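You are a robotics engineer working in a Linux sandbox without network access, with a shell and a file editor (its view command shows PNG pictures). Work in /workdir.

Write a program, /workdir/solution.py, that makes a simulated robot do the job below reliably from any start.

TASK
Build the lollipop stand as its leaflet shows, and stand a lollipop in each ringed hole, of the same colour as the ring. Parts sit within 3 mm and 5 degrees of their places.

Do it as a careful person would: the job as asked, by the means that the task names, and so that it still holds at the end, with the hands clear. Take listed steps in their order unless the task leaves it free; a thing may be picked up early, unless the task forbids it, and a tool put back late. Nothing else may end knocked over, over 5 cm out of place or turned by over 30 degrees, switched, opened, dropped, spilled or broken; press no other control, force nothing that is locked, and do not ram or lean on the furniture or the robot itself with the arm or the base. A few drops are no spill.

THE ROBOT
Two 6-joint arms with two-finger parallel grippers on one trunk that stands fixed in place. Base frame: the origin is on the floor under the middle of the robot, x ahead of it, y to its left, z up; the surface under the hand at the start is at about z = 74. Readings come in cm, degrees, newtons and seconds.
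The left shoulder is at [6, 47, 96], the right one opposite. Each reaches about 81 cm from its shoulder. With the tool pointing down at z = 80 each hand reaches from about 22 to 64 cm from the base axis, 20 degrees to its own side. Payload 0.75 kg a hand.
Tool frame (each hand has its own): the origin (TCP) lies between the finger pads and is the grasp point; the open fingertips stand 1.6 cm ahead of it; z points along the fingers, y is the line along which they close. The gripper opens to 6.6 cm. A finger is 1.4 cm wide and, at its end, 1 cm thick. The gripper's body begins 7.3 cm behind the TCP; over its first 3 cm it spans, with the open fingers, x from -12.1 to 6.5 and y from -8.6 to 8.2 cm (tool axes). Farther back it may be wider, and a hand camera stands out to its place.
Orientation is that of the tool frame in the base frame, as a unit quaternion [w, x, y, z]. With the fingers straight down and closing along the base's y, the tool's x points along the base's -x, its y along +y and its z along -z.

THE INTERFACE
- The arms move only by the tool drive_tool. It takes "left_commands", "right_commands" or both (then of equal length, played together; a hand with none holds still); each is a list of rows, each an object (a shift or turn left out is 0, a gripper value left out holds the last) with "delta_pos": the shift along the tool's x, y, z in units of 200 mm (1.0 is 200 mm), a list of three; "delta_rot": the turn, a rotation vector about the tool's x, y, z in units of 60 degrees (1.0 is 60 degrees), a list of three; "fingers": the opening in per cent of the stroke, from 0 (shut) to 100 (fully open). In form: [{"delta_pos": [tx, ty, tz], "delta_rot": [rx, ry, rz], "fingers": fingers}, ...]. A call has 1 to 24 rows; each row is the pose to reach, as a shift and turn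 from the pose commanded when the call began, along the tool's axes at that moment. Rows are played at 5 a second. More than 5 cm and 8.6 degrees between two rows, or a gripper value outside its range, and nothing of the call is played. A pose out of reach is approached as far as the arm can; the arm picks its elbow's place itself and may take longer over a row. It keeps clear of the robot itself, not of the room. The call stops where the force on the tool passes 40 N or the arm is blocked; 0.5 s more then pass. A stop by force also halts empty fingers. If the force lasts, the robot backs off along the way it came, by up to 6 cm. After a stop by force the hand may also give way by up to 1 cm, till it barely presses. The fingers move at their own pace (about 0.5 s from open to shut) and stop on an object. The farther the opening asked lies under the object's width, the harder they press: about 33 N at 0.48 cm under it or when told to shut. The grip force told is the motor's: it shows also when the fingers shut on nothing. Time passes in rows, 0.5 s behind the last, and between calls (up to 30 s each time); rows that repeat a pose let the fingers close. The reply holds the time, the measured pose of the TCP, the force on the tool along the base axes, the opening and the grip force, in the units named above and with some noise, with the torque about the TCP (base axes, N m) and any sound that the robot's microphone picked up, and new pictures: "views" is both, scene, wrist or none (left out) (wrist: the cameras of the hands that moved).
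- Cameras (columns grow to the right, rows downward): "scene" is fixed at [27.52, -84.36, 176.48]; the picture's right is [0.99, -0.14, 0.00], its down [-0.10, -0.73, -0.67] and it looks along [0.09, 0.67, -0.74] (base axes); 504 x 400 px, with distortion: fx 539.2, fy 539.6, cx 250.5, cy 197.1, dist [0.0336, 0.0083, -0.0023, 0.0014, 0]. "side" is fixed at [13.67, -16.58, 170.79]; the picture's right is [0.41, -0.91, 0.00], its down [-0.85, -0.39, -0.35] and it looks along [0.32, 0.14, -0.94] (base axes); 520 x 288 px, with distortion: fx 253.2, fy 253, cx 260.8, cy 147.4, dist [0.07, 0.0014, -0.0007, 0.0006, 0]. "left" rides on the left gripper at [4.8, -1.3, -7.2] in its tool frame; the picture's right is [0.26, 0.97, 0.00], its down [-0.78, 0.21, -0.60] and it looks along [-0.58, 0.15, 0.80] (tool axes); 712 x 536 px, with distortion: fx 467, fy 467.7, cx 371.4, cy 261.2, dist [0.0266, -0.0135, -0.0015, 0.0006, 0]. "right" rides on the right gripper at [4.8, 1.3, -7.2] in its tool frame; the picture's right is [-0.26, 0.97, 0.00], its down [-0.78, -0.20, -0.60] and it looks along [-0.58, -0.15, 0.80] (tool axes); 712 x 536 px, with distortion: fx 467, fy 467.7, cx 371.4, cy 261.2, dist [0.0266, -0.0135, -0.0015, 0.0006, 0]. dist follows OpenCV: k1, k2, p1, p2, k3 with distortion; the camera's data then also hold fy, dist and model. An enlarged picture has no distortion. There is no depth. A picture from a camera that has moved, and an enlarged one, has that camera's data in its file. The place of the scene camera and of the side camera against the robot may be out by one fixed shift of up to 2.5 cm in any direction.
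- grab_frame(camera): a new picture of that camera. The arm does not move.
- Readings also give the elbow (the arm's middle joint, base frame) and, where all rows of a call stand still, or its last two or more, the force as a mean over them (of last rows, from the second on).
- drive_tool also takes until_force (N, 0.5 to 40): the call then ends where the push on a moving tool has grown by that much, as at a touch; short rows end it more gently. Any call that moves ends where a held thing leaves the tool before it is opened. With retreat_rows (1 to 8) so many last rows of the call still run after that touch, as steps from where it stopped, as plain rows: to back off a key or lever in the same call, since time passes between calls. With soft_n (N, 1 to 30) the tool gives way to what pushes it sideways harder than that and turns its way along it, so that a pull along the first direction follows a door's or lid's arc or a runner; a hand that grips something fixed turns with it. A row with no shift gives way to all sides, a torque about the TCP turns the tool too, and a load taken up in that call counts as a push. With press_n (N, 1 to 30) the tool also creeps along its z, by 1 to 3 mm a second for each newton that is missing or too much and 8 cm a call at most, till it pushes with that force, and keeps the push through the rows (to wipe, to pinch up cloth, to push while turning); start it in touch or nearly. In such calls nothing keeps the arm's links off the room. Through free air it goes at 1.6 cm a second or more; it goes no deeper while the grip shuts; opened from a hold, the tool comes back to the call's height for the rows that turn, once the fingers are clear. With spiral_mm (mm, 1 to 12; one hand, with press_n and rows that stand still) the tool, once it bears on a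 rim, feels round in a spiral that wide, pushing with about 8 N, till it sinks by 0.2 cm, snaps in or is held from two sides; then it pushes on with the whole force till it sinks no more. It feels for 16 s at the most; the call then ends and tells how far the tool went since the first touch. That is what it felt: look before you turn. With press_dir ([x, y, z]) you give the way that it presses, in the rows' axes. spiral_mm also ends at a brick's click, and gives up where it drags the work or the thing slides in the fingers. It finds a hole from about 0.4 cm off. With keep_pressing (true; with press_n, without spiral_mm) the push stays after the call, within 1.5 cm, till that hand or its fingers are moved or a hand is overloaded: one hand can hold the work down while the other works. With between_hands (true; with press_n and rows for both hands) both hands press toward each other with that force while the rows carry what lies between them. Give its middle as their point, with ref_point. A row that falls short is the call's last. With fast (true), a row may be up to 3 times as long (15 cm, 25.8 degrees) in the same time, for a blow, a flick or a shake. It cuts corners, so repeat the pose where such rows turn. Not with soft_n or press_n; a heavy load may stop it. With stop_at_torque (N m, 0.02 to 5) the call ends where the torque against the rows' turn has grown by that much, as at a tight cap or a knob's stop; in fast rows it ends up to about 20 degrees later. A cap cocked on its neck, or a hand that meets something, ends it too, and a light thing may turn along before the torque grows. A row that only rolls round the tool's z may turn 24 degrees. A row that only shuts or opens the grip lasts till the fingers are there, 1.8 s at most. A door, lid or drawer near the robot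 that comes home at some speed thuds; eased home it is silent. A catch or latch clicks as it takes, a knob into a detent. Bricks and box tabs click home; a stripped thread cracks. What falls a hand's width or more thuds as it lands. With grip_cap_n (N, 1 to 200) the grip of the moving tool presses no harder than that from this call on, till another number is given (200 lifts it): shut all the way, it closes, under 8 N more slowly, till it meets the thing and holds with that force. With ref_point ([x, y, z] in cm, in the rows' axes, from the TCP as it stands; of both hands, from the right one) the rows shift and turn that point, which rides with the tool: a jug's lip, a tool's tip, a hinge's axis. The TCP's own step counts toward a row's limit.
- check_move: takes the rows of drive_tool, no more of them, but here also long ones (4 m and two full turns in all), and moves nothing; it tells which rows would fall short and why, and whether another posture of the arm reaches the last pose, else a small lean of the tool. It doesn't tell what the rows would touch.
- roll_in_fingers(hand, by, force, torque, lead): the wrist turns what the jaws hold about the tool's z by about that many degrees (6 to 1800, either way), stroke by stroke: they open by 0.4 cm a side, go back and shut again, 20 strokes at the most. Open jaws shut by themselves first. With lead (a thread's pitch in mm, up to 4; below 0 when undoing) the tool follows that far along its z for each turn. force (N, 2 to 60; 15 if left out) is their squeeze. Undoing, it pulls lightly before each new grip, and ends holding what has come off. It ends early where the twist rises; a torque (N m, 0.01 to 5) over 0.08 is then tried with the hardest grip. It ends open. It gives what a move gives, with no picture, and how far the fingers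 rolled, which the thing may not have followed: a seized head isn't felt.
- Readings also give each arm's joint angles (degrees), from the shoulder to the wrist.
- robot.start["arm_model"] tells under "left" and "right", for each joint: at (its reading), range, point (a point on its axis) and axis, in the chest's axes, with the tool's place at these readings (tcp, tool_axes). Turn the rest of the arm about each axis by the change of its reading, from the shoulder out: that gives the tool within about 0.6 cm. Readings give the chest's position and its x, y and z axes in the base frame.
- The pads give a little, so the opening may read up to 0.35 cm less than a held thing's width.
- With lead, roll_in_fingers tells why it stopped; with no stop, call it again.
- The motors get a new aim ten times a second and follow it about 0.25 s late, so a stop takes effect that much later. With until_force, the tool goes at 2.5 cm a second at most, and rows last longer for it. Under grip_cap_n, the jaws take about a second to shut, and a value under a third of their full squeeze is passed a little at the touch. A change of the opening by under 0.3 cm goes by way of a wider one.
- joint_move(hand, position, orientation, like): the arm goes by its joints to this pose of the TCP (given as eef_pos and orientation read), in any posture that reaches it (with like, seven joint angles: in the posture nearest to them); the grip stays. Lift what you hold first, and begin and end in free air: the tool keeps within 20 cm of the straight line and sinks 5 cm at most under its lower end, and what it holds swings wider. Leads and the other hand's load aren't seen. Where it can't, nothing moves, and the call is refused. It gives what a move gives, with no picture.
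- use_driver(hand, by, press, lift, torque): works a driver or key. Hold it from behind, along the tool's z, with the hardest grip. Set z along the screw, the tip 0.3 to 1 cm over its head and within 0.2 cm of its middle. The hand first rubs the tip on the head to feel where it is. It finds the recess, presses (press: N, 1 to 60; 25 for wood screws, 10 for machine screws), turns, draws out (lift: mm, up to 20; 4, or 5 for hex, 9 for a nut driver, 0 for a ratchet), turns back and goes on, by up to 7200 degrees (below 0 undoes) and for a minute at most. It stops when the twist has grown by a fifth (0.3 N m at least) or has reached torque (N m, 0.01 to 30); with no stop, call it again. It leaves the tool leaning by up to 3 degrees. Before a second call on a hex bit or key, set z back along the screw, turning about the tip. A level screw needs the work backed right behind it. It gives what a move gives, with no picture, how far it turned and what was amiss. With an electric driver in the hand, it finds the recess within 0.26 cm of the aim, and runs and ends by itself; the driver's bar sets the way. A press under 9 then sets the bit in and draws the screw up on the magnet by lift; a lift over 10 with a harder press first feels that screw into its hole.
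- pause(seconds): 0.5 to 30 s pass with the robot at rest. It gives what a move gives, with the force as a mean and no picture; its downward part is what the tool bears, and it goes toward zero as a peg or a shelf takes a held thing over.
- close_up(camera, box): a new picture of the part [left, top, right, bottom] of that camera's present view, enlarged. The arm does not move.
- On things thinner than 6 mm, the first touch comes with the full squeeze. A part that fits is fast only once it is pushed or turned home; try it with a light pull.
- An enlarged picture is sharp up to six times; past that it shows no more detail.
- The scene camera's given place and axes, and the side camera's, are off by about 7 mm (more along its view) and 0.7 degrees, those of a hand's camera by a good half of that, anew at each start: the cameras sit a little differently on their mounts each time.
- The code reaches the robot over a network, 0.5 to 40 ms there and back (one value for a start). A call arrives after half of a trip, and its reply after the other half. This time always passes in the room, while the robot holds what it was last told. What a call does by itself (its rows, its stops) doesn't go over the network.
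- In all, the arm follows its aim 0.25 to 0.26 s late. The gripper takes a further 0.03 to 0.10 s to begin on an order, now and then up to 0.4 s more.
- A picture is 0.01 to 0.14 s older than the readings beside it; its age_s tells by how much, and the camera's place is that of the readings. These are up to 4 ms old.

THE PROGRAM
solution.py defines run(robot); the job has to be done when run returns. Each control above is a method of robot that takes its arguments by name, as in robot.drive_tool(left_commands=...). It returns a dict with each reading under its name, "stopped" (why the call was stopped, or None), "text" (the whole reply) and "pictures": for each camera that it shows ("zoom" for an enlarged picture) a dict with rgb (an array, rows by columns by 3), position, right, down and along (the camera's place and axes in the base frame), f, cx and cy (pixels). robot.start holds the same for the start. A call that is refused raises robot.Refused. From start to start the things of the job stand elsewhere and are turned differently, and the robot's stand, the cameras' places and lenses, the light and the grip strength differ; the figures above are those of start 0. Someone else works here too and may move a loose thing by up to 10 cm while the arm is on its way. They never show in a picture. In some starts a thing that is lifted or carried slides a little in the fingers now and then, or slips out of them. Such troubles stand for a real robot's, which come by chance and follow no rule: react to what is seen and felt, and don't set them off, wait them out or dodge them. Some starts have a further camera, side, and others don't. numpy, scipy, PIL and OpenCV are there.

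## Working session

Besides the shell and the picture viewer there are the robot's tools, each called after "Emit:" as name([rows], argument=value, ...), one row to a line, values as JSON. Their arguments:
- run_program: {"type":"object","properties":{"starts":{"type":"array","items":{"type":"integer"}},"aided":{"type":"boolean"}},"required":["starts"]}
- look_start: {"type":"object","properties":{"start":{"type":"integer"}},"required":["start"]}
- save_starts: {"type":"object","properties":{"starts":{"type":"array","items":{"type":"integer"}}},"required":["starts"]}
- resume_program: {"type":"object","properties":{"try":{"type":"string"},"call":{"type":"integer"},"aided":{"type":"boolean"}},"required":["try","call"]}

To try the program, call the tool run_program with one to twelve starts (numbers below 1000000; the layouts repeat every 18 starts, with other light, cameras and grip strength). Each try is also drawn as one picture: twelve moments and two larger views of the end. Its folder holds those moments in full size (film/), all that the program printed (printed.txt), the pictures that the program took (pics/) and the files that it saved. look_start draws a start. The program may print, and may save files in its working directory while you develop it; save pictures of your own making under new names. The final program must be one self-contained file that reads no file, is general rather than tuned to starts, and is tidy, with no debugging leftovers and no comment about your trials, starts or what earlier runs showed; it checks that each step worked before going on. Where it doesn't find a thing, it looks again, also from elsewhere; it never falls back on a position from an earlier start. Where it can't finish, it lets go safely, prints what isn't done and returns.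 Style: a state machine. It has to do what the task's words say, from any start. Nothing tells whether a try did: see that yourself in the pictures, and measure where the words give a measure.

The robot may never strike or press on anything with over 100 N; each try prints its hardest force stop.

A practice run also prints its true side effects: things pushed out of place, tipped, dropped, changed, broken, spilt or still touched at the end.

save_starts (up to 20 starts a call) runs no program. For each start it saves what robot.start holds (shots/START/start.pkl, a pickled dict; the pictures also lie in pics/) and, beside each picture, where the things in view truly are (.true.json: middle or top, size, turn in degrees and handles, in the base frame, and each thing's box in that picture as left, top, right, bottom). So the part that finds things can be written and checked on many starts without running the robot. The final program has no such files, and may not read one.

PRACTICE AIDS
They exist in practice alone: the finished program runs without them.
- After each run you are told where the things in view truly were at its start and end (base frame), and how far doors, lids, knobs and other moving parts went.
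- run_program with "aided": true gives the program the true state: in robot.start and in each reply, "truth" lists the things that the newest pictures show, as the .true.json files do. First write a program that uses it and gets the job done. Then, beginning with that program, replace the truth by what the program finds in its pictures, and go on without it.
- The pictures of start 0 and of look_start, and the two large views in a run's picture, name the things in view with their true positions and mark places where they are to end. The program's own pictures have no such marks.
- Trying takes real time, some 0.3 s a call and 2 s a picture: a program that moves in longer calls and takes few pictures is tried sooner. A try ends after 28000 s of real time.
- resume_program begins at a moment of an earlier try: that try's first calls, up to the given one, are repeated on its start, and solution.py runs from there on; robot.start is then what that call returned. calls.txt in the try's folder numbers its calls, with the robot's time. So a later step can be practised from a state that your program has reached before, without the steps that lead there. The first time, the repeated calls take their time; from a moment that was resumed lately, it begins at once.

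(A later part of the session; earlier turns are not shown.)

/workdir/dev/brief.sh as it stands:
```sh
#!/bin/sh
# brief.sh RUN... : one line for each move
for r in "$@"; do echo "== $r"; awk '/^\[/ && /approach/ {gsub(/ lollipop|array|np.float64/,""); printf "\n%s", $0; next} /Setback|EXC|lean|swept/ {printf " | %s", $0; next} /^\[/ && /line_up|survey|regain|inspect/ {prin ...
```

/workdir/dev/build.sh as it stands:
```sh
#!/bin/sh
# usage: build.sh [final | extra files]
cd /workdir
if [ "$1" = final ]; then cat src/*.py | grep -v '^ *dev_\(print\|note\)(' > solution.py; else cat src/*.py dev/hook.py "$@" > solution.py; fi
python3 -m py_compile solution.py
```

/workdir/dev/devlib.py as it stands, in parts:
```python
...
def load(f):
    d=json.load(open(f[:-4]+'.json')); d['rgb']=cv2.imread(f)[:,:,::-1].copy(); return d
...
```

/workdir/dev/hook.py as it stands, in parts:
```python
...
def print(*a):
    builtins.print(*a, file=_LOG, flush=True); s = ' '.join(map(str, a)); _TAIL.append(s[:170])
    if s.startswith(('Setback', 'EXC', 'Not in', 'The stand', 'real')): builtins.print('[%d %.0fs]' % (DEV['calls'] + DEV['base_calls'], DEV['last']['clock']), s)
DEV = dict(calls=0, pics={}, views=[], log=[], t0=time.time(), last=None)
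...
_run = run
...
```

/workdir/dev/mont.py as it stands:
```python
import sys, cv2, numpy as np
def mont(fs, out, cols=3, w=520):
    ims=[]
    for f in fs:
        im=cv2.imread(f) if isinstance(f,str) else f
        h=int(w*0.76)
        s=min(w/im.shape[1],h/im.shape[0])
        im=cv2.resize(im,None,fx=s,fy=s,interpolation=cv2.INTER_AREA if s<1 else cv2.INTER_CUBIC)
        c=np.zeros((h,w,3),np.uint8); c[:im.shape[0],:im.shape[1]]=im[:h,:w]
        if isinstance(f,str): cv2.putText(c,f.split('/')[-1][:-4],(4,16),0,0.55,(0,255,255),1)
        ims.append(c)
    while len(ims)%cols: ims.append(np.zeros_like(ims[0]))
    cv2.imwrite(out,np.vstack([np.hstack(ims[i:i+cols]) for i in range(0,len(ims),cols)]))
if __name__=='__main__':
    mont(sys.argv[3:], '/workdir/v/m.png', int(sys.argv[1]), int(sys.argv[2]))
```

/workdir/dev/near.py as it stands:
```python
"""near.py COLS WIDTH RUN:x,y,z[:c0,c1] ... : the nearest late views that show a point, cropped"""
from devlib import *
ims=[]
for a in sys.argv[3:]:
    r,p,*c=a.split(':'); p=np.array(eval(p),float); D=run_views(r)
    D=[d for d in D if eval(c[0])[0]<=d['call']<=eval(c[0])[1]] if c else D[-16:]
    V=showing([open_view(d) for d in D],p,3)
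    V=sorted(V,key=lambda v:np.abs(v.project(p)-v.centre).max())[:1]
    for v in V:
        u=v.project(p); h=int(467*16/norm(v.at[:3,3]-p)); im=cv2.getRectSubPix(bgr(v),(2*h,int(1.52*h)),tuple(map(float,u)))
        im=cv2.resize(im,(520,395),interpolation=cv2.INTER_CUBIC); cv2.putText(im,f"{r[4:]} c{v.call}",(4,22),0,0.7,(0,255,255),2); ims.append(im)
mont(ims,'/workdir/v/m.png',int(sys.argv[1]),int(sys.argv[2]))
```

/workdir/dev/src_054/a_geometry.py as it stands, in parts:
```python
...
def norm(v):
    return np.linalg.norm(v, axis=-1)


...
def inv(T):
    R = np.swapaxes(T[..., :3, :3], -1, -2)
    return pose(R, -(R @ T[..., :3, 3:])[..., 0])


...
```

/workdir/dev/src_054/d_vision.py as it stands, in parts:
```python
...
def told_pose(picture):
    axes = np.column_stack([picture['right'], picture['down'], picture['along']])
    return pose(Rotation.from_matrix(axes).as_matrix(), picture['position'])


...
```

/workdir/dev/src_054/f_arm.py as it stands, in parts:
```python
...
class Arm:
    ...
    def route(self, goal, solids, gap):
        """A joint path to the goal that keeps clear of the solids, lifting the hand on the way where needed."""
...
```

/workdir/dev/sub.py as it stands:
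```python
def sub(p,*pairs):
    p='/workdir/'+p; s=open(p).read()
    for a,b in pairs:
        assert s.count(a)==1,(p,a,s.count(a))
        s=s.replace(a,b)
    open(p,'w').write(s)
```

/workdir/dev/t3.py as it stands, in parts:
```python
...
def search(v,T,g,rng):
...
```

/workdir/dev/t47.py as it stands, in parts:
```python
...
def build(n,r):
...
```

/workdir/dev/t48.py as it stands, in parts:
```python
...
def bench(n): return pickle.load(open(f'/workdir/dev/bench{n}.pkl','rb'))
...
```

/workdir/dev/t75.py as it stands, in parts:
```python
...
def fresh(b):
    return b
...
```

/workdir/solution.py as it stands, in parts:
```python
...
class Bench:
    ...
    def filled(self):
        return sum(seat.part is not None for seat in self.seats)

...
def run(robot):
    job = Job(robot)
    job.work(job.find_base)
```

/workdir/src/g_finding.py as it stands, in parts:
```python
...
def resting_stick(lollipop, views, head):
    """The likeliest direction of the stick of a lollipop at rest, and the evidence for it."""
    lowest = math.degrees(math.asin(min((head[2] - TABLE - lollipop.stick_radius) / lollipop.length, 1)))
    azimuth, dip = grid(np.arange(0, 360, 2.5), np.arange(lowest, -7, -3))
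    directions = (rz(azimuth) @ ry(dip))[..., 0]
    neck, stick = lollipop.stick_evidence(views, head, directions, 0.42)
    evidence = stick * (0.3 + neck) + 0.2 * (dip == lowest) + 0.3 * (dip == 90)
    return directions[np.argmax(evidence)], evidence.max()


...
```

```bash
cd /workdir && cp solution.py dev/final_059.py && cp -r src dev/src_059 && cat dev/stop2.py dev/stop3.py; cat dev/t78.py dev/t79.py dev/devlib.py; dev/build.sh dev/stop2.py
```

```text
def _stop(job, name):
    DEV['rec'] = DEV.get('rec', 0) + (name == 'recover')
    return DEV['rec'] >= 9
DEV['stop'] = _stop

def _stop(job, name):
    DEV['rec'] = DEV.get('rec', 0) + (name == 'recover')
    DEV.setdefault('f0', job.bench.filled())
    return DEV['rec'] >= 5 or name == 'choose' and job.bench.filled() > DEV['f0']
DEV['stop'] = _stop
from t60 import *
for a in sys.argv[1:]:
    run,c0,c1=a.split(':'); c0,c1=int(c0),int(c1)
    j=state(run,c1,'find_parts'); b=j.bench; V=[open_view(d) for d in run_views(run) if c0<d['call']<=c1]
    b.find_parts(V); print(a, '; '.join('%s %s'%(p.name.split()[0],'MISSING' if p.pose is None else p.pose[:3,3].round(1)) for p in b.parts))
from t75 import *
run,c0,c1=sys.argv[1].split(':'); c0,c1=int(c0),int(c1)
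j=state(run,c1,'find_parts'); b=j.bench; V=[open_view(d) for d in run_views(run) if c0<d['call']<=c1]
b.find_parts(V); t=b.table; cl=b.clutter
P=t.points[...,None,:]
im=show(t,[(clearance(P+UP,0,cl[:2])<=0.01,(0,255,0)),(cl[-2].gaps<=0,(0,0,255)),(clearance(P,0,cl[2:-2])<=0.01,(255,255,0)),(clearance(P+UP,0,[s for p in b.parts if p.pose is not None for s in p.solids()])<=0.01,(255,0,255))])
cv2.imwrite('/workdir/v/m.png',cv2.resize(im,None,fx=1.6,fy=1.6))
for s in cl[2:-2]: print(s.frame[:3,3],s.half)
t0=time.time(); m=b.next_move(); print(run,'%.0fs'%(time.time()-t0),tell(m))
import json, pickle, glob, os, sys, time
for _f in sorted(glob.glob('/workdir/src/*.py')):
    exec(compile(open(_f).read(), _f, 'exec'))
from mont import mont
np.set_printoptions(precision=2,suppress=True,linewidth=200)
def load(f):
    d=json.load(open(f[:-4]+'.json')); d['rgb']=cv2.imread(f)[:,:,::-1].copy(); return d
def rpose(r,h):
    w,x,y,z=r[h+'_orientation']
    return pose(Rotation.from_quat([x,y,z,w]).as_matrix(),r[h+'_eef_pos'])
def bgr(v): return np.clip(v.rgb,0,255).astype(np.uint8)[:,:,::-1].copy()
def ortho(v,T,x0,x1,y0,y1,s,z=0):
    xs=np.arange(x1,x0,-1/s); ys=np.arange(y1,y0,-1/s)
    Y,X=np.meshgrid(ys,xs)
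    uv=v.project(apply(T,np.stack([X,Y,np.full_like(X,z)],-1))).astype(np.float32)
    return cv2.remap(bgr(v),uv[...,0],uv[...,1],cv2.INTER_CUBIC)
def draw(v,outline,T,im=None,reach=2,scale=1):
    im=cv2.resize(bgr(v),None,fx=scale,fy=scale,interpolation=cv2.INTER_CUBIC) if im is None else im
    L=inv(v.at)@T
    for e in [e for e in outline(inv(L)[:3,3]) if len(e.points)]:
        px,n,seen,found=seek_edge(v,L,e,reach); uv=v.pixels(apply(L,e.points))
        for p,o,s,f in zip(uv,px,seen,found):
            c=(0,255,0) if f and np.linalg.norm(p-o)<1.2 else (0,0,255) if s else (255,0,0)
            if np.abs(p).max()<3000: cv2.circle(im,tuple(np.round(((p+.5)*scale-.5)*8).astype(int)),8,c,-1,cv2.LINE_AA,3)
    return im
def last_run(): return sorted(glob.glob('/workdir/runs/*'))[-1]
def shot(s): return pickle.load(open(f'/workdir/shots/{s}/start.pkl','rb'))
def truth(s):
    T={}
    for f in glob.glob(f'/workdir/shots/{s}/pics/*.true.json'):
        for t in json.load(open(f))['things']: T[(t['name'],tuple(t['centre']))]=t
    return list(T.values())
def run_views(run):
    run=f'/workdir/runs/{run}'; out=[]
    files={c:sorted(glob.glob(f'{run}/pics/*_{c}.png'),key=lambda f:int(os.path.basename(f).split('_')[0])) for c in ('left','right','scene','side')}
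    for d in pickle.load(open(run+'/views.pkl','rb')):
        d['file']=files[d['id'][0]][d['id'][1]]; out.append(d)
    return out
def open_view(d):
    v=View(load(d['file']),d['at'],d['gains'],d['mount'],d['gap']); v.arm,v.joints,v.file,v.call=d['arm'],d['joints'],d['file'],d['call']; return v
dev_print = lambda *a: None if a[0].strip()=="?" else print(*a)
```

Emit:
run_program(starts=[209], aided=false)

```text
start 209: the program ran to its end; ended at 1441 s after 580 calls; force stops 0; side effects: lo orange on the floor; picture: runs/060_start209/film.png
truly, at the start (base frame, cm): stand post middle [47.8, -25.3, 79.5], turned -92.0 degrees; stand post middle [47.6, -32.3, 79.5], turned -92.0 degrees; stand shelf middle [35.4, -14.2, 74.9], turned -92.0 degrees; lollipop sign middle [57.0, -29.0, 80.7], turned -92.0 degrees; purple lollipop middle [45.2, 28.1, 74.9], turned -78.0 degrees; blue lollipop middle [68.9, 21.0, 74.9], turned 73.0 degrees; pink lollipop middle [33.2, 9.0, 74.9], turned -178.0 degrees; red lollipop middle [58.2, -12.2, 74.9], turned -47.0 degrees; yellow lollipop middle [36.5, 21.3, 74.9], turned 72.0 degrees; green lollipop middle [31.7, 23.5, 74.9], turned -110.0 degrees; orange lollipop middle [58.0, -5.2, 74.9], turned 103.0 degrees; brown lollipop middle [43.4, 9.7, 78.8], turned -129.0 degrees; lollipop holder middle [46.8, 13.0, 75.0], turned -90.0 degrees; stand base middle [46.8, -8.5, 75.3], turned -90.0 degrees; parts holder middle [52.2, -28.9, 75.0], turned -92.0 degrees; folded orange t-shirt middle [47.0, 39.5, 77.1], turned -89.0 degrees
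truly, at the end (base frame, cm): stand post middle [50.3, -17.1, 80.1], turned -168.0 degrees; stand post middle [50.3, 0.1, 80.1], turned -135.0 degrees; stand shelf middle [50.3, -8.5, 84.5], turned -90.0 degrees; lollipop sign middle [51.7, -8.5, 90.1], turned -90.0 degrees; purple lollipop middle [49.4, -3.1, 88.4], turned -174.0 degrees; blue lollipop middle [49.8, -8.5, 88.4], turned 93.0 degrees; pink lollipop middle [49.7, -13.3, 88.4], turned 80.0 degrees; red lollipop middle [42.9, -1.1, 79.2], turned 91.0 degrees; yellow lollipop middle [43.3, -6.0, 79.2], turned 58.0 degrees; green lollipop middle [43.2, -10.8, 79.2], turned 93.0 degrees; orange lollipop middle [-0.7, -73.8, 0.9], turned 5.0 degrees; brown lollipop middle [43.4, 9.7, 78.8], turned -129.0 degrees; purple toffee middle [37.0, -53.0, 75.2], turned 172.0 degrees; green toffee middle [38.5, -47.5, 75.2], turned -89.0 degrees; green toffee middle [37.1, -58.1, 75.2], turned 77.0 degrees; lollipop holder middle [46.8, 13.0, 75.0], turned -90.0 degrees
[54 148s] Setback: the right arm stopped (stopped in row 18 (right hand): the held thing left the tool; the commanded pose is now the measured one).
[107 299s] Setback: the orange lollipop is not where it was.
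[309 800s] Setback: the left arm stopped (stopped in row 18 (left hand): the held thing left the tool; the commanded pose is now the measured one).
[354 912s] Setback: the orange lollipop is not where it was.
[378 972s] Setback: the orange lollipop is not where it was.
[480 1208s] Setback: no part that is next in turn can be reached.
[540 1350s] Setback: no part that is next in turn can be reached.
[560 1397s] Setback: the orange lollipop is not where it was.
[580 1441s] Setback: no part that is next in turn can be reached.
filled 10
[580 1441s] real 1159 s, cpu 164 s
```

```bash
cd /workdir && cat src/f_arm.py; dev/brief.sh 060_start209 | head -30
```

```text
# ---------------------------------------------------------------- an arm

APPROACH, LIFT = 5.0, 4.0
NO_LOAD = np.zeros((0, 4))
# joint travel that surely gets a joint through its friction, and how far a moving joint trails its command
JOINT_SLACK = np.array([0.8, 1.4, 1.2, 1.0, 0.9, 1.0])
JOINT_TRAIL = np.array([0.22, 0.5, 0.5, 0.25, 0.35, 0.45])
# how far each joint gives way, in degrees for a newton metre, and the weights it bears at elbow, wrist and tool
JOINT_GIVE = np.array([1.0, 0.25, 0.25, 1.0, 1.2, 2.0])
WEIGHTS = np.array([6.6, 5.1, 1.7])
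# how far the joints' zeros, the arm's mounting and the camera's mounting may be out
ERROR_SPREAD = np.r_[[3.0] * 6, 0.4, 0.4, 0.01, [0.4] * 3, [0.4] * 3, [0.4] * 3]


class Setback(Exception):
    """A step did not work."""


class Arm:
    """One arm with its gripper and camera. Joint angles are as read; poses are the calibrated, true ones."""

    def __init__(self, robot, name):
        start = robot.start
        self.robot, self.name, self.other = robot, name, None
        self.side = 1 if name == 'left' else -1
        self.geometry = start['arm_model'][name], np.array(start['chest position'])
        self.nominal = Chain(*self.geometry)
        self.take(start)
        self.command, self.in_step = self.read, False
        self.told_camera = inv(self.nominal.tool(self.read)) @ told_pose(self.picture)
        self.calibrate(np.zeros(len(ERROR_SPREAD)))
        self.gains = white_balance(self.picture['rgb'])
        self.lens = View(self.picture, np.eye(4), self.gains, self.camera, FULL_GAP)
        self.trail, self.lead, self.sense = np.zeros((2, 6)), np.zeros(6), np.ones(6)
        self.load = NO_LOAD

    def calibrate(self, errors):
        self.errors = errors
        self.chain = Chain(*self.geometry, errors[:12])
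        self.camera = from_twist(errors[12:]) @ self.told_camera

    def take(self, reply):
        w, x, y, z = reply[self.name + '_orientation']
        told = pose(Rotation.from_quat([x, y, z, w]).as_matrix(), reply[self.name + '_eef_pos'])
        self.read = self.nominal.joints(told)
        self.gap, self.posture = reply[self.name + '_finger_gap'], reply[self.name + '_joint angles']
        self.force = np.array(reply[self.name + '_wrist_force'])
        self.picture = reply['pictures'].get(self.name) if reply.get('pictures') else None

    @property
    def tool(self):
        return self.chain.tool(self.read)

    def view(self):
        if self.picture is None:
            self.picture = self.robot.grab_frame(camera=self.name)['pictures'][self.name]
        view = View(self.picture, self.tool @ self.camera, self.gains, self.camera, self.gap)
        view.arm, view.joints, self.picture = self.name, self.read, None
        return view

    # -- what it can reach

    def strain(self, q):
        """How awkward a posture is: 0 at ease, infinite beyond what the arm does well."""
        room = np.minimum(q - self.chain.low, self.chain.high - q).min(-1)
        elbow, wrist = q[..., 2] - self.chain.bend, q[..., 4]
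        margins = np.stack([(room - 2) / 18, (elbow - 20) / 35, (wrist - 12) / 20, (108 - wrist) / 15], -1)
        strain = np.sum(np.maximum(1 - margins, 0) ** 2, -1)
        return np.where(np.all(margins > 0, -1), strain, np.inf)

    def spheres(self, q, gap=None, load=None):
        """Centres and radii of spheres that fill the arm and what it holds."""
        elbow, wrist, T = self.chain.links(q)
        hand = np.vstack([hand_spheres(self.gap if gap is None else gap), self.load if load is None else load])
        links = [wrist + t * (elbow - wrist) for t in (0.15, 0.3, 0.45, 0.6, 0.8, 1.0)]
        links += [elbow + t * (self.chain.shoulder - elbow) for t in (0.2, 0.4, 0.6)]
        centres = np.concatenate([apply(T, hand[:, :3]), np.stack(links, -2)], -2)
        return centres, np.r_[hand[:, 3], [4.5] * len(links)]

    def solid(self, q=None):
        """The arm as an obstacle to the other one."""
        return Cloud(*self.spheres(self.read if q is None else q))

    def rate(self, poses, solids, gap=None, load=None):
        """Joint angles, strain and clearance for tool poses."""
        q = self.chain.joints(poses)
        strain = self.strain(q)
        room = np.full(strain.shape, -np.inf)
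        within = np.isfinite(strain)
        if within.any():
            room[within] = clearance(*self.spheres(q[within], gap, load), solids)
        return q, strain, room

    def access(self, poses, solids, gap, least=0.1):
        """The cost of using tool poses, coming along the fingers and going straight up; infinite where it can't."""
        costs = np.zeros(poses.shape[:-2])
        for weight, back, up in ((1, 0, 0), (0.3, APPROACH, 0), (0.3, 0, LIFT), (0.1, APPROACH / 2, 0)):
            left = np.isfinite(costs)
            _, strain, room = self.rate(shift(z=up) @ poses[left] @ shift(z=-back), solids, gap, NO_LOAD)
            costs[left] += weight * np.where(room > least, strain + 2 * np.clip(1 - room, 0, 1) ** 2, np.inf)
        return costs

    def cheapest(self, poses, costs, solids, gap):
        """The least sum of the given cost and that of access, and the index of the pose that has it."""
        bounds = (costs + self.strain(self.chain.joints(poses))).ravel()
        order, best = np.argsort(bounds), (np.inf, 0)
        for first in range(0, min(len(order), 6000), 150):
            batch = order[first:first + 150]
            if not bounds[batch[0]] < best[0]:
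                break
            sums = costs.ravel()[batch] + self.access(poses.reshape(-1, 4, 4)[batch], solids, gap)
            best = min(best, (sums.min(), batch[np.argmin(sums)]))
        return best[0], np.unravel_index(best[1], costs.shape)

    # -- moving

    def order_for(self, q):
        """The tool pose to command so that the joints, sagging under the arm's weight, come to rest at q."""
        elbow, wrist, T = self.nominal.links(q[..., None, :] + 0.01 * np.eye(7, 6))
        energy = np.stack([elbow[..., 2], wrist[..., 2], T[..., 2, 3]], -1) @ WEIGHTS / 100
        return self.nominal.tool(q + JOINT_GIVE * (energy[..., :6] - energy[..., 6:]) / math.radians(0.01))

    def divide(self, path, step=4.2, turn=7.5):
        """The joint path after its first point, cut into pieces short enough for a row."""
        pieces = []
        for a, b in zip(path, path[1:]):
            count = 1
            while True:
                T = self.nominal.tool(np.linspace(a, b, count + 1))
                twists = to_twist(inv(T[:-1]) @ T[1:])
                excess = max(norm(twists[:, :3]).max() / turn, norm(twists[:, 3:]).max() / step,
                             np.abs(b - a).max() / count / 12)
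                if excess <= 1:
                    break
                count = math.ceil(count * excess)
            pieces.extend(np.linspace(a, b, count + 1)[1:])
        return np.array(pieces)

    def play(self, path, gap=None, look=False):
        """Commands the joints along a path; a stop on the way is a setback."""
        steps = self.divide([self.command, *path])
        for first in range(0, len(steps), 24):
            part = steps[first:first + 24]
            twists = to_twist(inv(self.order_for(self.command)) @ self.order_for(part))
            rows = [{'delta_pos': (x[3:] / 20).tolist(), 'delta_rot': (x[:3] / 60).tolist()} for x in twists]
            if gap is not None:
                rows[0]['fingers'] = float(np.clip(100 * gap / FULL_GAP, 0, 100))
            views = 'wrist' if look and first + 24 >= len(steps) else 'none'
            reply = self.call(self.robot.drive_tool, **{self.name + '_commands': rows}, views=views)
            stopped = reply['stopped'] or (np.abs(part[-1] - self.read).max() > 12 and 'it fell short')
            self.command = part[-1]
            if stopped or 'out of reach' in reply['text']:
                self.command, self.in_step = self.read, False
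            if stopped:
                raise Setback(f'the {self.name} arm stopped ({stopped})')

    def call(self, control, **arguments):
        try:
            reply = control(**arguments)
        except self.robot.Refused as refusal:
            raise Setback(f'a move of the {self.name} arm was refused ({refusal})') from None
        self.take(reply)
        self.other.take(reply)
        return reply

    def set_gap(self, gap):
        self.play([self.command] * 2, gap)

    def get_in_step(self):
        """At first and after a stop the commanded pose is uncertain; a joint move sets it anew."""
        T = self.order_for(self.read)
        x, y, z, w = Rotation.from_matrix(T[:3, :3]).as_quat()
        self.command = self.read
        self.call(self.robot.joint_move, hand=self.name, position=T[:3, 3].tolist(), orientation=[w, x, y, z],
                  like=list(self.posture))
        self.in_step = True

    def route(self, goal, solids, gap):
        """A joint path to the goal that keeps clear of the solids, lifting the hand on the way where needed."""
        def tightness(path):
            """By how much a path lacks the room that is wished for; infinite if it would touch something."""
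            q = np.vstack([path[0], self.divide(path, 2.0, 6.0)])
            centres, radii = self.spheres(q, gap)
            room = clearance(centres, radii, solids)
            way = np.r_[0, np.cumsum(norm(np.diff(centres[:, 0], axis=0)))]
            wished = np.minimum(np.minimum(room[0] + 0.15 * way, room[-1] + 0.15 * (way[-1] - way)) - 0.4, 2.5)
            within = np.all((q[1:] > self.chain.low + 1) & (q[1:] < self.chain.high - 1)) and q[1:, 4].min() > 8
            return np.max(wished - room) if within and np.all(room > np.minimum(wished, 0.3)) else np.inf

        def lifted(q, height):
            raised = self.chain.joints(shift(z=height) @ self.chain.tool(q))
            near = np.isfinite(self.strain(raised)) and np.abs(raised - q).max() < 60
            return raised if near else q + height * np.array([0, -1.3, 0.4, 0, 0, 0])

        def paths():
            yield [goal]
            for a, b in sorted(itertools.product((0, 4, 9, 16, 25), repeat=2), key=sum)[1:]:
                yield [lifted(self.command, a), lifted(goal, b), goal]
            for _ in range(150):
                a, b = lifted(self.command, chance.uniform(0, 20)), lifted(goal, chance.uniform(0, 20))
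                yield [a, (a + b) / 2 + chance.normal([0, -20, 10, 0, 0, 0], [15, 12, 15, 20, 10, 30]), b, goal]

        chance, tried = np.random.default_rng(0), []
        for path in paths():
            tried.append((tightness([self.command, *path]), path))
            if tried[-1][0] <= 0:
                break
        lack, path = min(tried, key=lambda entry: entry[0])
        if not np.isfinite(lack):
            raise Setback(f'the {self.name} arm has no clear way')
        return path

    def travel(self, goal, solids, gap=None, look=False):
        """Goes to a posture through free air, easing off at the end."""
        steps = self.divide([self.command, *self.route(goal, solids, max(self.gap, gap or 0))])
        last = steps[-1] - (steps[-2] if len(steps) > 1 else self.command)
        self.play([*steps[:-1], *(steps[-1] - last * share for share in (0.35, 0.1, 0))], gap, look)
        if not self.in_step:
            self.get_in_step()
            self.play([goal] * 2, look=look)

    def joints(self, T):
        q = self.chain.joints(T)
        if not np.all((q > self.chain.low + 1) & (q < self.chain.high - 1)) or q[..., 4].min() < 6:
            raise Setback(f'a pose is out of the reach of the {self.name} arm')
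        return q

    def slide(self, T, look=False):
        """Moves the tool along a straight line; the joints' friction is allowed for, but nothing is corrected."""
        count = max(2, math.ceil(norm(T[:3, 3] - self.tool[:3, 3])))
        q = self.joints(np.array([blend(self.tool, T, t) for t in np.linspace(0, 1, count + 1)]))
        if np.abs(np.diff(q, axis=0)).max() > 40:
            raise Setback(f'the wrist of the {self.name} arm would flip')
        lead = JOINT_TRAIL * np.clip((q[-1] - q[0]) / 0.5, -1, 1)
        self.play([*(q[1:] + lead), q[-1] + lead], look=look)

    def arrive(self, T, back, learn=0.7, look=False):
        """Comes onto a pose from a little way back with every joint in motion, and learns how they trail.

        Returns whether it is in free air there; if not, it stops pressing on what it touches.
        """
        goal = self.joints(T)
        way = self.joints(pose(p=back) @ T) - goal
        self.sense = np.where(np.abs(way) > 0.2, np.sign(way), self.sense)
        side = (self.sense > 0).astype(int), np.arange(6)
        self.lead = self.trail[side] - self.sense * JOINT_TRAIL
        shares = np.array([(1, 1), (1, 1), (1, 1), (0.9, 0.5), (0.6, 0.2), (0.3, 0.07), (0.1, 0.02), (0, 0)])
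        self.play(goal + self.lead + shares @ [way, self.sense * JOINT_SLACK], look=look)
        is_free, miss = norm(self.force) < 12, norm(self.tool[:3, 3] - T[:3, 3])
        if not is_free:
            self.play([self.read] * 2, look=look)
        if miss > 1.2:
            raise Setback(f'something holds up the {self.name} hand')
        step = learn * is_free * np.clip(goal - self.read, -0.7, 0.7)
        self.trail[side] = np.clip(self.trail[side] + step, -1.5, 1.5)
        return is_free

    def glide(self, T):
        """Goes on slowly from an arrival to a pose nearby."""
        way = self.joints(T) - self.read
        trail = np.where(way > 0, self.trail[0], self.trail[1]) + JOINT_TRAIL * np.sign(way)
        lead = self.lead + np.minimum(np.abs(way) / 0.3, 1) * (trail - self.lead)
        self.play(self.read + lead + way * np.linspace(0, 1, 10)[:, None])

    def bear(self, T, forces, point):
        """Goes on from an arrival to a pose, and there bears on a point with one force after another."""
        goal = self.joints(T)
        moved = apply(self.chain.tool(goal + 0.01 * np.eye(6)) @ inv(T), [point])[:, 0] - point
        torques = np.asarray(forces, float) @ moved.T / math.radians(0.01) / 100
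        self.play(goal + self.lead + JOINT_GIVE * torques)

    def pictures(self, poses, points):
        """For each tool pose and point, whether it is in the picture beside the open fingers."""
        return self.lens.sample(self.lens.pixels(apply(inv(poses @ self.camera), points)))[1]

    def share_shown(self, poses, points, solids):
        """For each tool pose, the share of the points that its picture would show past the solids."""
        return np.mean(is_in_sight((poses @ self.camera)[:, :3, 3], points, solids) & self.pictures(poses, points), 1)

    def viewpoints(self, target, distance, leans, rolls=(0, 180)):
        """Tool poses from which the camera looks at the target."""
        ahead = heading(target - self.chain.shoulder)
        R = tool_axes(*grid(ahead + np.arange(-75, 76, 15), leans, rolls))
        sight = self.camera[:3, :3] @ unit([0, -0.12, 1])
        return pose(R, target - R @ (self.camera[:3, 3] + distance * sight))
== 060_start209

[34 87s] approach ('blue', 'left', 9.4, ([29.54, -2.51]), 'h0')
[46 125s] approach ('orange', 'right', 8.2, ([ 34.42, -30.03]), 'h0') | Setback: the right arm stopped (stopped in row 18 (right hand): the held thing left the tool; the commanded pose is now the measured one). survey
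[74 190s] approach ('yellow', 'left', 10.1, ([54.68, 24.88]), 'h3')
[85 227s] approach ('red', 'right', 8.9, ([ 66.88, -40.18]), 'h0')
[97 257s] approach ('pink', 'left', 5.3, ([30.8 , 9.98]), 'nudge[ 0. -3.5 -0. ]') | swept [ 0.22 -3.1 -0.19] F [-0.6, 4.0, 2.6]
[104 288s] approach ('orange', 'left', 30.0, ([40.69, 41.65]), 'nudge[ 0. -1.5 -0. ]') | Setback: the orange lollipop is not where it was. survey survey survey
[152 416s] approach ('pink', 'right', 9.9, ([ 36.92, -40.04]), 'h3')
[164 457s] approach ('post', 'right', 0.6, 'seat', 'h0') line_up
[191 526s] approach ('post', 'right', 0.6, 'seat', 'h0') line_up
[213 576s] approach ('shelf', 'right', 0.9, 'seat', 'h0') line_up
[239 639s] approach ('sign', 'right', 0.5, 'seat', 'h0') line_up
[264 693s] approach ('pink', 'right', 0.6, 'seat', 'h0') line_up
[284 740s] approach ('blue', 'right', 0.6, 'seat', 'h0') line_up
[299 770s] approach ('purple', 'left', 6.7, ([32.07, -5.02]), 'h0') | Setback: the left arm stopped (stopped in row 18 (left hand): the held thing left the tool; the commanded pose is now the measured one). survey
[330 846s] approach ('purple', 'left', 0.5, 'seat', 'h0') line_up
[349 896s] approach ('orange', 'left', 7.7, ([ 34.5 , -14.98]), 'h0') | Setback: the orange lollipop is not where it was. survey
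[373 953s] approach ('orange', 'right', 0.7, 'seat', 'h0') | Setback: the orange lollipop is not where it was. survey survey survey
[420 1072s] approach ('green', 'left', 3.1, 'seat', 'h0') line_up
[439 1115s] approach ('yellow', 'left', 0.8, 'seat', 'h0') line_up
[460 1163s] approach ('red', 'right', 1.2, 'seat', 'h0') line_up | Setback: no part that is next in turn can be reached. survey survey survey
[520 1306s] approach ('pink', 'right', 0.8, 'seat', 'h0') line_up | Setback: no part that is next in turn can be reached. survey
[557 1387s] approach ('orange', 'left', 8.6, ([32.01, -4.96]), 'h0') | Setback: the orange lollipop is not where it was. survey | Setback: no part that is next in turn can be reached.
```

```bash
cd /workdir/dev && cat > t80.py <<'E'
from devlib import *
import re
for f in sorted(glob.glob('/workdir/runs/0[3-6]*/log.txt')):
    L=open(f).read().split('\n'); run=f.split('/')[-2]
    try: log=None
    except: continue
    for i,l in enumerate(L):
        if l.startswith('Setback') and ('left the tool' in l or 'slipped out' in l):
            ap=[x for x in L[:i] if '] approach' in x]
            if not ap: continue
            name=re.search(r"\('([a-z ]+)', '(\w+)'",ap[-1]); part,arm=name.group(1).split()[0],name.group(2)
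            st=[x for x in L[:i] if re.match(r'\[\d+ \d+s\]',x)][-1].split()[2]
            k=int(re.match(r'\[(\d+)',L[i+1]).group(1)) if L[i+1].startswith('[') else None
            if log is None:
                try: log=pickle.load(open(f[:-7]+'log.pkl','rb'))
                except Exception: break
            e=[x for x in log if x[3].get('stopped') and 'left the tool' in str(x[3]['stopped'])]
            e=[x for x in e if k and abs(x[0]-k)<=1]
            pos=e[0][3][arm+'_eef_pos'] if e else None
            sp=None
            if e:
                row=int(re.search(r'row (\d+)',e[0][3]['stopped']).group(1)); rows=e[0][2][arm+'_commands']
                P=np.array([[0,0,0]]+[r['delta_pos'] for r in rows])*20; r0=max(min(row,len(rows))-2,1)
                sp=round(5*float(norm(P[r0]-P[r0-1])),0),row,len(rows)
            nx=[x for j,x in enumerate(L[i:]) if j and L[i+j-1].endswith('find_parts ')]
            m=re.search(part+r' (MISSING|\[[^\]]*\])',nx[0]) if nx else None
            print(run,k,part,arm,st,pos,sp,m and m.group(1))
E
python3 t80.py
```

```text
032_start135 66 purple left grasp None None [56.7 17.4 75.3]
033_start150 98 post right carry [42.05, -27.49, 101.17] (3.0, 10, 24) [ 32.4 -31.4  75.3]
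033_start152 97 shelf right grasp None None [33.6 -5.6 75.8]
033_start153 65 purple left carry [54.81, 15.58, 84.19] (20.0, 3, 24) [57.7 15.2 75.4]
042_start160 111 shelf right carry [45.41, -7.7, 87.89] (16.0, 8, 11) [35.6 -9.3 75.9]
045_start174 110 shelf left carry [50.44, 1.93, 91.54] (13.0, 10, 10) None
052_start12 114 post right grasp None None [ 35.  -10.4  75.1]
052_start16 195 shelf right recover [33.8, -10.34, 79.49] (4.0, 2, 4) [34.4 -9.7 75.8]
054_start195 65 post right carry [45.93, -35.48, 101.94] (3.0, 8, 24) [ 45.  -42.3  75.3]
054_start196 132 shelf right carry [50.79, -9.24, 90.47] (13.0, 9, 9) [44.7 -5.2 78.6]
058_start138 112 shelf left grasp [31.19, 0.0, 79.54] (5.0, 5, 5) [31.9  0.1 75.7]
058_start142 193 purple right grasp None None [ 32.3 -27.7  75.4]
060_start209 54 orange right carry [35.09, -29.97, 82.41] (17.0, 18, 19) [39.8 42.2 78.4]
060_start209 309 purple left carry [32.95, -5.31, 80.97] (12.0, 18, 18) [29.9 10.6 75.4]
```

```bash
cd /workdir && sed -n 44,60p runs/059_start209/calls.txt; echo; sed -n 44,60p runs/060_start209/calls.txt; cat dev/resume.py; ls shots | tr '\n' ' '; ls runs/059_start209/pics | sed -n 1,12p; cat src/c_solids.py
```

```text
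44 123.5 s drive_tool
45 126.0 s drive_tool
46 127.6 s drive_tool
47 133.6 s drive_tool
48 138.6 s drive_tool
49 140.1 s drive_tool
50 142.4 s drive_tool
51 144.5 s drive_tool
52 145.7 s drive_tool
53 147.2 s drive_tool
54 151.9 s drive_tool
55 153.1 s drive_tool
56 154.5 s drive_tool
57 156.9 s drive_tool
58 157.7 s joint_move
59 158.7 s drive_tool
60 163.3 s drive_tool

44 121.2 s drive_tool
45 123.7 s drive_tool
46 125.2 s drive_tool
47 130.8 s drive_tool
48 135.9 s drive_tool
49 137.4 s drive_tool
50 139.6 s drive_tool
51 141.7 s drive_tool
52 142.9 s drive_tool
53 144.4 s drive_tool
54 148.5 s drive_tool
55 149.7 s drive_tool
56 151.3 s drive_tool
57 153.9 s drive_tool
58 154.7 s joint_move
59 155.6 s drive_tool
60 160.3 s drive_tool
"""usage: resume.py RUN:CALL[:state] ... [extra dev files]: builds solution.py so that it goes on from those moments"""
import sys,pickle,base64,subprocess,glob
extra=[a for a in sys.argv[1:] if a.endswith('.py')]; L=[]
for a in sys.argv[1:]:
    if a in extra: continue
    run,call,*name=a.split(':'); call=int(call)
    S=[s for s in pickle.load(open(f'/workdir/runs/{run}/states.pkl','rb')) if s[0]==call and (not name or name[0]==s[1])][0]
    L.append((call,base64.b64encode(S[2]))); print('resumes at',run,S[:2])
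open('/workdir/dev/_resume.py','w').write(f'''
def dev_run(robot):
    def miss(item):
        job = item[1][0]
        return sum(norm(a.nominal.tool(a.read)[:3, 3] - robot.start[a.name + '_eef_pos']) for a in job.arms)
    DEV['base_calls'], (job, name) = min([(c, _thaw(base64.b64decode(d), robot)) for c, d in {L!r}], key=miss)
    for a in job.arms:
        a.lens = View(robot.grab_frame(camera=a.name)['pictures'][a.name], np.eye(4), a.gains, a.camera, FULL_GAP)
    if 'dev_fix' in globals(): dev_fix(job)
    job.work(getattr(job, name))
''')
subprocess.run(['/workdir/dev/build.sh','dev/_resume.py',*extra])
0 1 10 11 12 13 14 15 16 17 2 3 4 5 6 7 8 9 000_left.json
000_left.png
000_right.json
000_right.png
000_scene.json
000_scene.png
000_side.json
000_side.png
005_right.json
005_right.png
007_right.json
007_right.png


# ---------------------------------------------------------------- keeping clear

@dataclass
class Solid:
    """A box with rounded edges: all points within `radius` of the box of these half sizes."""
    frame: np.ndarray
    half: tuple
    radius: float = 0.0

    def distance(self, points):
        return norm(np.maximum(np.abs(apply(inv(self.frame), points)) - self.half, 0)) - self.radius


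@dataclass
class Cloud:
    """A solid made of spheres."""
    centres: np.ndarray
    radii: np.ndarray

    def distance(self, points):
        return np.min(cdist(points, self.centres) - self.radii, 1)


class Relief:
    """The marked half-centimetre cells of a level grid, raised to a height."""

    def __init__(self, frame, mask, height):
        self.frame, self.height = frame, height
        self.gaps = np.clip(cv2.distanceTransform(np.uint8(~mask), cv2.DIST_L2, 5) / 2 - 0.25, 0, 50)

    def distance(self, points):
        x, y, z = np.moveaxis(apply(inv(self.frame), points), -1, 0)
        row, column = (np.clip(np.rint(2 * v), 0, n - 1).astype(int) for v, n in zip((y, x), self.gaps.shape))
        return np.hypot(self.gaps[row, column], np.maximum(z - self.height, 0))


def block(frame, xs, ys, zs, radius=0.0):
    low, high = np.array([xs, ys, zs], float).T
    return Solid(frame @ pose(p=(low + high) / 2), (high - low) / 2, radius)


def clearance(centres, radii, solids):
    """The least gap between sets of spheres (..., n, 3) and the solids."""
    points = centres.reshape(-1, 3)
    gaps = np.full(len(points), 50.0)
    for first, solid in itertools.product(range(0, len(points), 8000), solids):
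        batch = slice(first, first + 8000)
        gaps[batch] = np.minimum(gaps[batch], solid.distance(points[batch]))
    return np.min(gaps.reshape(centres.shape[:-1]) - radii, -1)


def is_in_sight(eyes, points, solids):
    """For each eye and point, whether the line of sight is free of the solids."""
    ways = unit(eyes[:, None] - points)[:, :, None]
    distances = np.geomspace(0.7, 18, 16)
    return clearance(points[:, None] + ways * distances[:, None], 0.08 * distances, solids) > 0


def hand_spheres(gap):
    """Spheres (x, y, z, radius) that fill a gripper in its tool frame."""
    finger = ((1.1, 0.25, 0.5), (0.3, 0.6, 0.55), (-0.7, 0.8, 0.7), (-1.9, 1.05, 0.9), (-3.3, 1.35, 1.15),
              (-5.0, 1.75, 1.35), (-6.6, 1.75, 1.35))
    pairs = list(itertools.product((-1, 1), repeat=2))
    spheres = [(sx * x, sy * (gap / 2 + r), z, r) for z, x, r in finger for sx, sy in pairs]
    spheres += [(sx * 1.5, sy * y, -8.8, 2.7) for y in (1.2, 3.6, 5.4, 7.0) for sx, sy in pairs]
    spheres += [(x, y, z, 2.9) for x, z in ((-10.3, -10.6), (-8.0, -11.5), (-5.5, -12.0)) for y in (-1.3, 1.3)]
    spheres += [(x, y, z, 1.6) for x, z in ((5.8, -8.2), (4.2, -9.0)) for y in (-1.4, 1.4)]
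    spheres += [(-1.2, 0, -13, 4.6), (0, 0, -17, 4), (0, 0, -21, 4)]
    return np.array(spheres)
```

Emit:
save_starts(starts=[209])

```text
shots/209: start.pkl, pics/000_scene.true.json, pics/000_right.true.json, pics/000_left.true.json, pics/000_side.true.json
```

```bash
cd /workdir/dev && cat > fresh.py <<'E'
"""usage: fresh.py START [extra dev files]: builds solution.py so that it begins anew in a resumed try"""
import sys,pickle,base64,subprocess
S=pickle.load(open(f'/workdir/shots/{sys.argv[1]}/start.pkl','rb'))
d=base64.b64encode(pickle.dumps({k:S[k] for k in ('arm_model','chest position')}))
open('/workdir/dev/_fresh.py','w').write(f'''
def dev_run(robot):
    start = dict(robot.start); start.update(pickle.loads(base64.b64decode({d!r})))
    start['pictures'] = {{c: robot.grab_frame(camera=c)['pictures'][c] for c in ('left', 'right')}}
    robot.start = start
    _run(robot)
''')
subprocess.run(['/workdir/dev/build.sh','dev/_fresh.py',*sys.argv[2:]])
E
cat > stop4.py <<'E'

def _stop(job, name):
    DEV['rec'] = DEV.get('rec', 0) + (name == 'recover')
    return DEV['rec'] >= 3 or job.bench.filled() > 0
DEV['stop'] = _stop
E
PYTHONPATH=. python3 - <<'E'
import os; os.chdir('/workdir')
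from sub import sub
sub('src/g_finding.py',
("""    \"\"\"The likeliest direction of the stick of a lollipop at rest, and the evidence for it.\"\"\"""",
 """    \"\"\"The likeliest direction of the stick of a lollipop that stands, lies or leans, and the evidence for it.\"\"\""""),
("np.arange(lowest, -7, -3))","np.arange(lowest, -80 if lowest < 15 else -7, -3))"),
("+ 0.3 * (dip == 90)","+ 0.3 * (dip == 90) - 0.15 * (dip < -7)"))
sub('src/f_arm.py',
("""        \"\"\"Goes to a posture through free air, easing off at the end.\"\"\"
        steps = self.divide([self.command, *self.route(goal, solids, max(self.gap, gap or 0))])
""","""        \"\"\"Goes to a posture through free air, gently if it carries something, and eases off at the end.\"\"\"
        pace = CARRYING_PACE if len(self.load) else FREE_PACE
        steps = self.divide([self.command, *self.route(goal, solids, max(self.gap, gap or 0))], pace)
"""),
("def divide(self, path, step=4.2, turn=7.5):","def divide(self, path, pace=FREE_PACE):"),
("""        pieces = []
        for a, b in zip(path, path[1:]):""","""        pieces, (step, turn) = [], pace
        for a, b in zip(path, path[1:]):"""),
("self.divide(path, 2.0, 6.0)","self.divide(path, CARRYING_PACE)"),
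("NO_LOAD = np.zeros((0, 4))\n","FREE_PACE, CARRYING_PACE = (4.2, 7.5), (2.0, 6.0)  # the tool's shift and turn in a row\nNO_LOAD = np.zeros((0, 4))\n"))
E
python3 fresh.py 209 dev/stop4.py; grep -n "divide(" ../src/*.py
```

```text
../src/f_arm.py:126:    def divide(self, path, pace=FREE_PACE):
../src/f_arm.py:144:        steps = self.divide([self.command, *path])
../src/f_arm.py:185:            q = np.vstack([path[0], self.divide(path, CARRYING_PACE)])
../src/f_arm.py:219:        steps = self.divide([self.command, *self.route(goal, solids, max(self.gap, gap or 0))], pace)
```

Emit:
resume_program(try="059_start209", call=56)

```text
start 209: the program ran to its end; ended at 476 s after 122 calls; force stops 0; side effects: none; picture: runs/062_start209/film.png
truly, at the start (base frame, cm): stand post middle [47.8, -25.3, 79.5], turned -92.0 degrees; stand post middle [47.6, -32.3, 79.5], turned -92.0 degrees; stand shelf middle [35.4, -14.2, 74.9], turned -92.0 degrees; lollipop sign middle [57.0, -29.0, 80.7], turned -92.0 degrees; purple lollipop middle [45.2, 28.1, 74.9], turned -78.0 degrees; blue lollipop middle [68.9, 21.0, 74.9], turned 73.0 degrees; pink lollipop middle [33.2, 9.0, 74.9], turned -178.0 degrees; red lollipop middle [58.2, -12.2, 74.9], turned -47.0 degrees; yellow lollipop middle [36.5, 21.3, 74.9], turned 72.0 degrees; green lollipop middle [31.7, 23.5, 74.9], turned -110.0 degrees; orange lollipop middle [58.0, -5.2, 74.9], turned 103.0 degrees; brown lollipop middle [43.4, 9.7, 78.8], turned -129.0 degrees; lollipop holder middle [46.8, 13.0, 75.0], turned -90.0 degrees; stand base middle [46.8, -8.5, 75.3], turned -90.0 degrees; parts holder middle [52.2, -28.9, 75.0], turned -92.0 degrees; folded orange t-shirt middle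 [47.0, 39.5, 77.1], turned -89.0 degrees
truly, at the end (base frame, cm): stand post middle [50.3, 0.1, 80.1], turned -3.0 degrees; stand post middle [47.6, -32.4, 79.5], turned -91.0 degrees; stand shelf middle [35.4, -14.2, 74.9], turned -92.0 degrees; lollipop sign middle [57.0, -29.1, 80.7], turned -91.0 degrees; purple lollipop middle [45.2, 28.1, 74.9], turned -78.0 degrees; blue lollipop middle [30.4, 0.5, 74.9], turned -8.0 degrees; pink lollipop middle [32.5, 8.9, 74.9], turned -176.0 degrees; red lollipop middle [29.7, -30.6, 74.9], turned -178.0 degrees; yellow lollipop middle [57.6, 26.0, 74.9], turned -69.0 degrees; green lollipop middle [31.7, 23.5, 74.9], turned -110.0 degrees; orange lollipop middle [34.6, -33.1, 74.9], turned 141.0 degrees; brown lollipop middle [43.4, 9.7, 78.8], turned -129.0 degrees; lollipop holder middle [46.8, 13.0, 75.0], turned -90.0 degrees; stand base middle [46.8, -8.5, 75.3], turned -90.0 degrees; lollipop leaflet middle [73.2, -8.5, 87.3], turned -90.0 degrees; parts holder middle [52.2, -29.0, 75.0], turned -91.0 degrees
filled 1
[122 476s] real 310 s, cpu 39 s
```

```bash
cd /workdir && dev/brief.sh 062_start209; grep -n "orange" runs/062_start209/log.txt | head -12; cd dev; rm -f ../v/m.png; python3 near.py 3 1400 062_start209:36.6,-43.5,76:0,45 062_start209:36.6,-43.5,76:46,60 062_start209:36.6,-43.5,76:55,75
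```

```text
== 062_start209

[37 240s] approach ('orange', 'right', 9.5, ([ 34.35, -30.03]), 'h1')
[51 287s] approach ('yellow', 'left', 10.4, ([54.66, 24.86]), 'h3')
[63 317s] approach ('red', 'right', 7.9, ([ 29.36, -27.5 ]), 'h0')
[76 351s] approach ('pink', 'left', 5.2, ([31.08, 12. ]), 'nudge[-0. 2.3 0. ]') | swept [ 0.31 2.05 -0.28] F [2.2, -0.6, 0.1]
[84 386s] approach ('post', 'right', 0.6, 'seat', 'h0') line_up line_up

6:    shelf [ 35.  -14.2  75.9]; sign [ 56.4 -29.5  76.2]; post [ 47.2 -32.4  79.6]; post [ 47.4 -25.4  79.6]; pink [32.9 12.  75.4]; blue [29.7 -2.5 75.4]; purple [47.9 27.3 75.4]; orange [ 49.2 -38.7  75.3]; green [28.8 24.5 75.4]; yellow [39.2 20.3 75.4]; red [ 55.7 -14.4  75.5]; brown [43.1  9.6 81.9]
8:[37 240s] approach ('orange lollipop', 'right', 9.5, array([ 34.35, -30.03]), 'h1')
9:     fit0 orange lollipop turn [ 1.7 -0.  -0.2] move [ 0.02 -0.06  0.03] head 31/39 stick 32/32
10:     fit1 orange lollipop turn [ 0.2 -0.  -0. ] move [0.05 0.04 0.04] head 26/38 stick 11/11
55:     fit12 base turn [ 0.  -0.1  0.1] move [ 0.04  0.01 -0.01] green 36/36 orange 36/36 red 36/36 rim 121/128 yellow 36/36
56:     fit13 base turn [ 0.  -0.1 -0.1] move [-0.07  0.03  0.01] green 36/36 orange 36/36 red 36/36 rim 104/128 yellow 36/36
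67:     fit16 base turn [ 0.  -0.  -0.1] move [-0.11  0.04 -0.  ] green 36/36 orange 36/36 red 36/36 rim 105/128 yellow 36/36
68:     fit17 base turn [ 0.  -0.1  0.1] move [ 0.13 -0.05  0.01] green 36/36 orange 36/36 red 36/36 rim 120/127 yellow 36/36
77:     fit19 base turn [-0.  -0.   0.2] move [ 0.14 -0.04  0.02] green 36/36 orange 36/36 red 36/36 rim 111/128 yellow 36/36
82:     fit21 base turn [ 0.  -0.1 -0. ] move [-0.   -0.01 -0.  ] green 36/36 orange 32/32 red 36/36 rim 112/114 yellow 36/36
```

View /workdir/v/m.png

```text
read_image /workdir/v/m.png failed: ret.returncode=1, ret.stderr=b'convert: the picture is 4200x1064 pixels; each side may be at most 4096\n'
```

```bash
cd /workdir/dev && cat mont.py; cat > rawnear.py <<'E'
"""rawnear.py RUN x,y,z RADIUS [from,to] : crops of the raw pictures that show a point"""
from devlib import *
run,p,rad=sys.argv[1],np.array(eval(sys.argv[2]),float),float(sys.argv[3]); lo,hi=eval(sys.argv[4]) if len(sys.argv)>4 else (0,9999)
ims=[]
for f in sorted(glob.glob(f'/workdir/runs/{run}/pics/*_[lr]*.json'),key=lambda f:int(os.path.basename(f).split('_')[0])):
    n=int(os.path.basename(f).split('_')[0]); d=json.load(open(f))
    if not lo<=n<=hi: continue
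    L=inv(told_pose(d))@np.r_[p,1]
    if L[2]<5 or L[2]>55: continue
    u=np.array([d['cx'],d['cy']])+d['f']*L[:2]/L[2]
    if 80<u[0]<630 and 50<u[1]<400:
        h=int(467*rad/norm(L[:3])); im=cv2.getRectSubPix(cv2.imread(f[:-4]+'png'),(2*h,int(1.5*h)),tuple(map(float,u)))
        im=cv2.resize(im,(280,210),interpolation=cv2.INTER_AREA); cv2.putText(im,os.path.basename(f)[:-5],(4,18),0,0.6,(0,255,255),2); ims.append(im)
print(len(ims)); k=max(1,math.ceil(len(ims)/20)); mont(ims[::k],'/workdir/v/m.png',5,280)
E
rm -f ../v/m.png; python3 rawnear.py 059_start209 42,-40,75 20 0,520
```

```text
import sys, cv2, numpy as np
def mont(fs, out, cols=3, w=520):
    ims=[]
    for f in fs:
        im=cv2.imread(f) if isinstance(f,str) else f
        h=int(w*0.76)
        s=min(w/im.shape[1],h/im.shape[0])
        im=cv2.resize(im,None,fx=s,fy=s,interpolation=cv2.INTER_AREA if s<1 else cv2.INTER_CUBIC)
        c=np.zeros((h,w,3),np.uint8); c[:im.shape[0],:im.shape[1]]=im[:h,:w]
        if isinstance(f,str): cv2.putText(c,f.split('/')[-1][:-4],(4,16),0,0.55,(0,255,255),1)
        ims.append(c)
    while len(ims)%cols: ims.append(np.zeros_like(ims[0]))
    cv2.imwrite(out,np.vstack([np.hstack(ims[i:i+cols]) for i in range(0,len(ims),cols)]))
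if __name__=='__main__':
    mont(sys.argv[3:], '/workdir/v/m.png', int(sys.argv[1]), int(sys.argv[2]))
34
```

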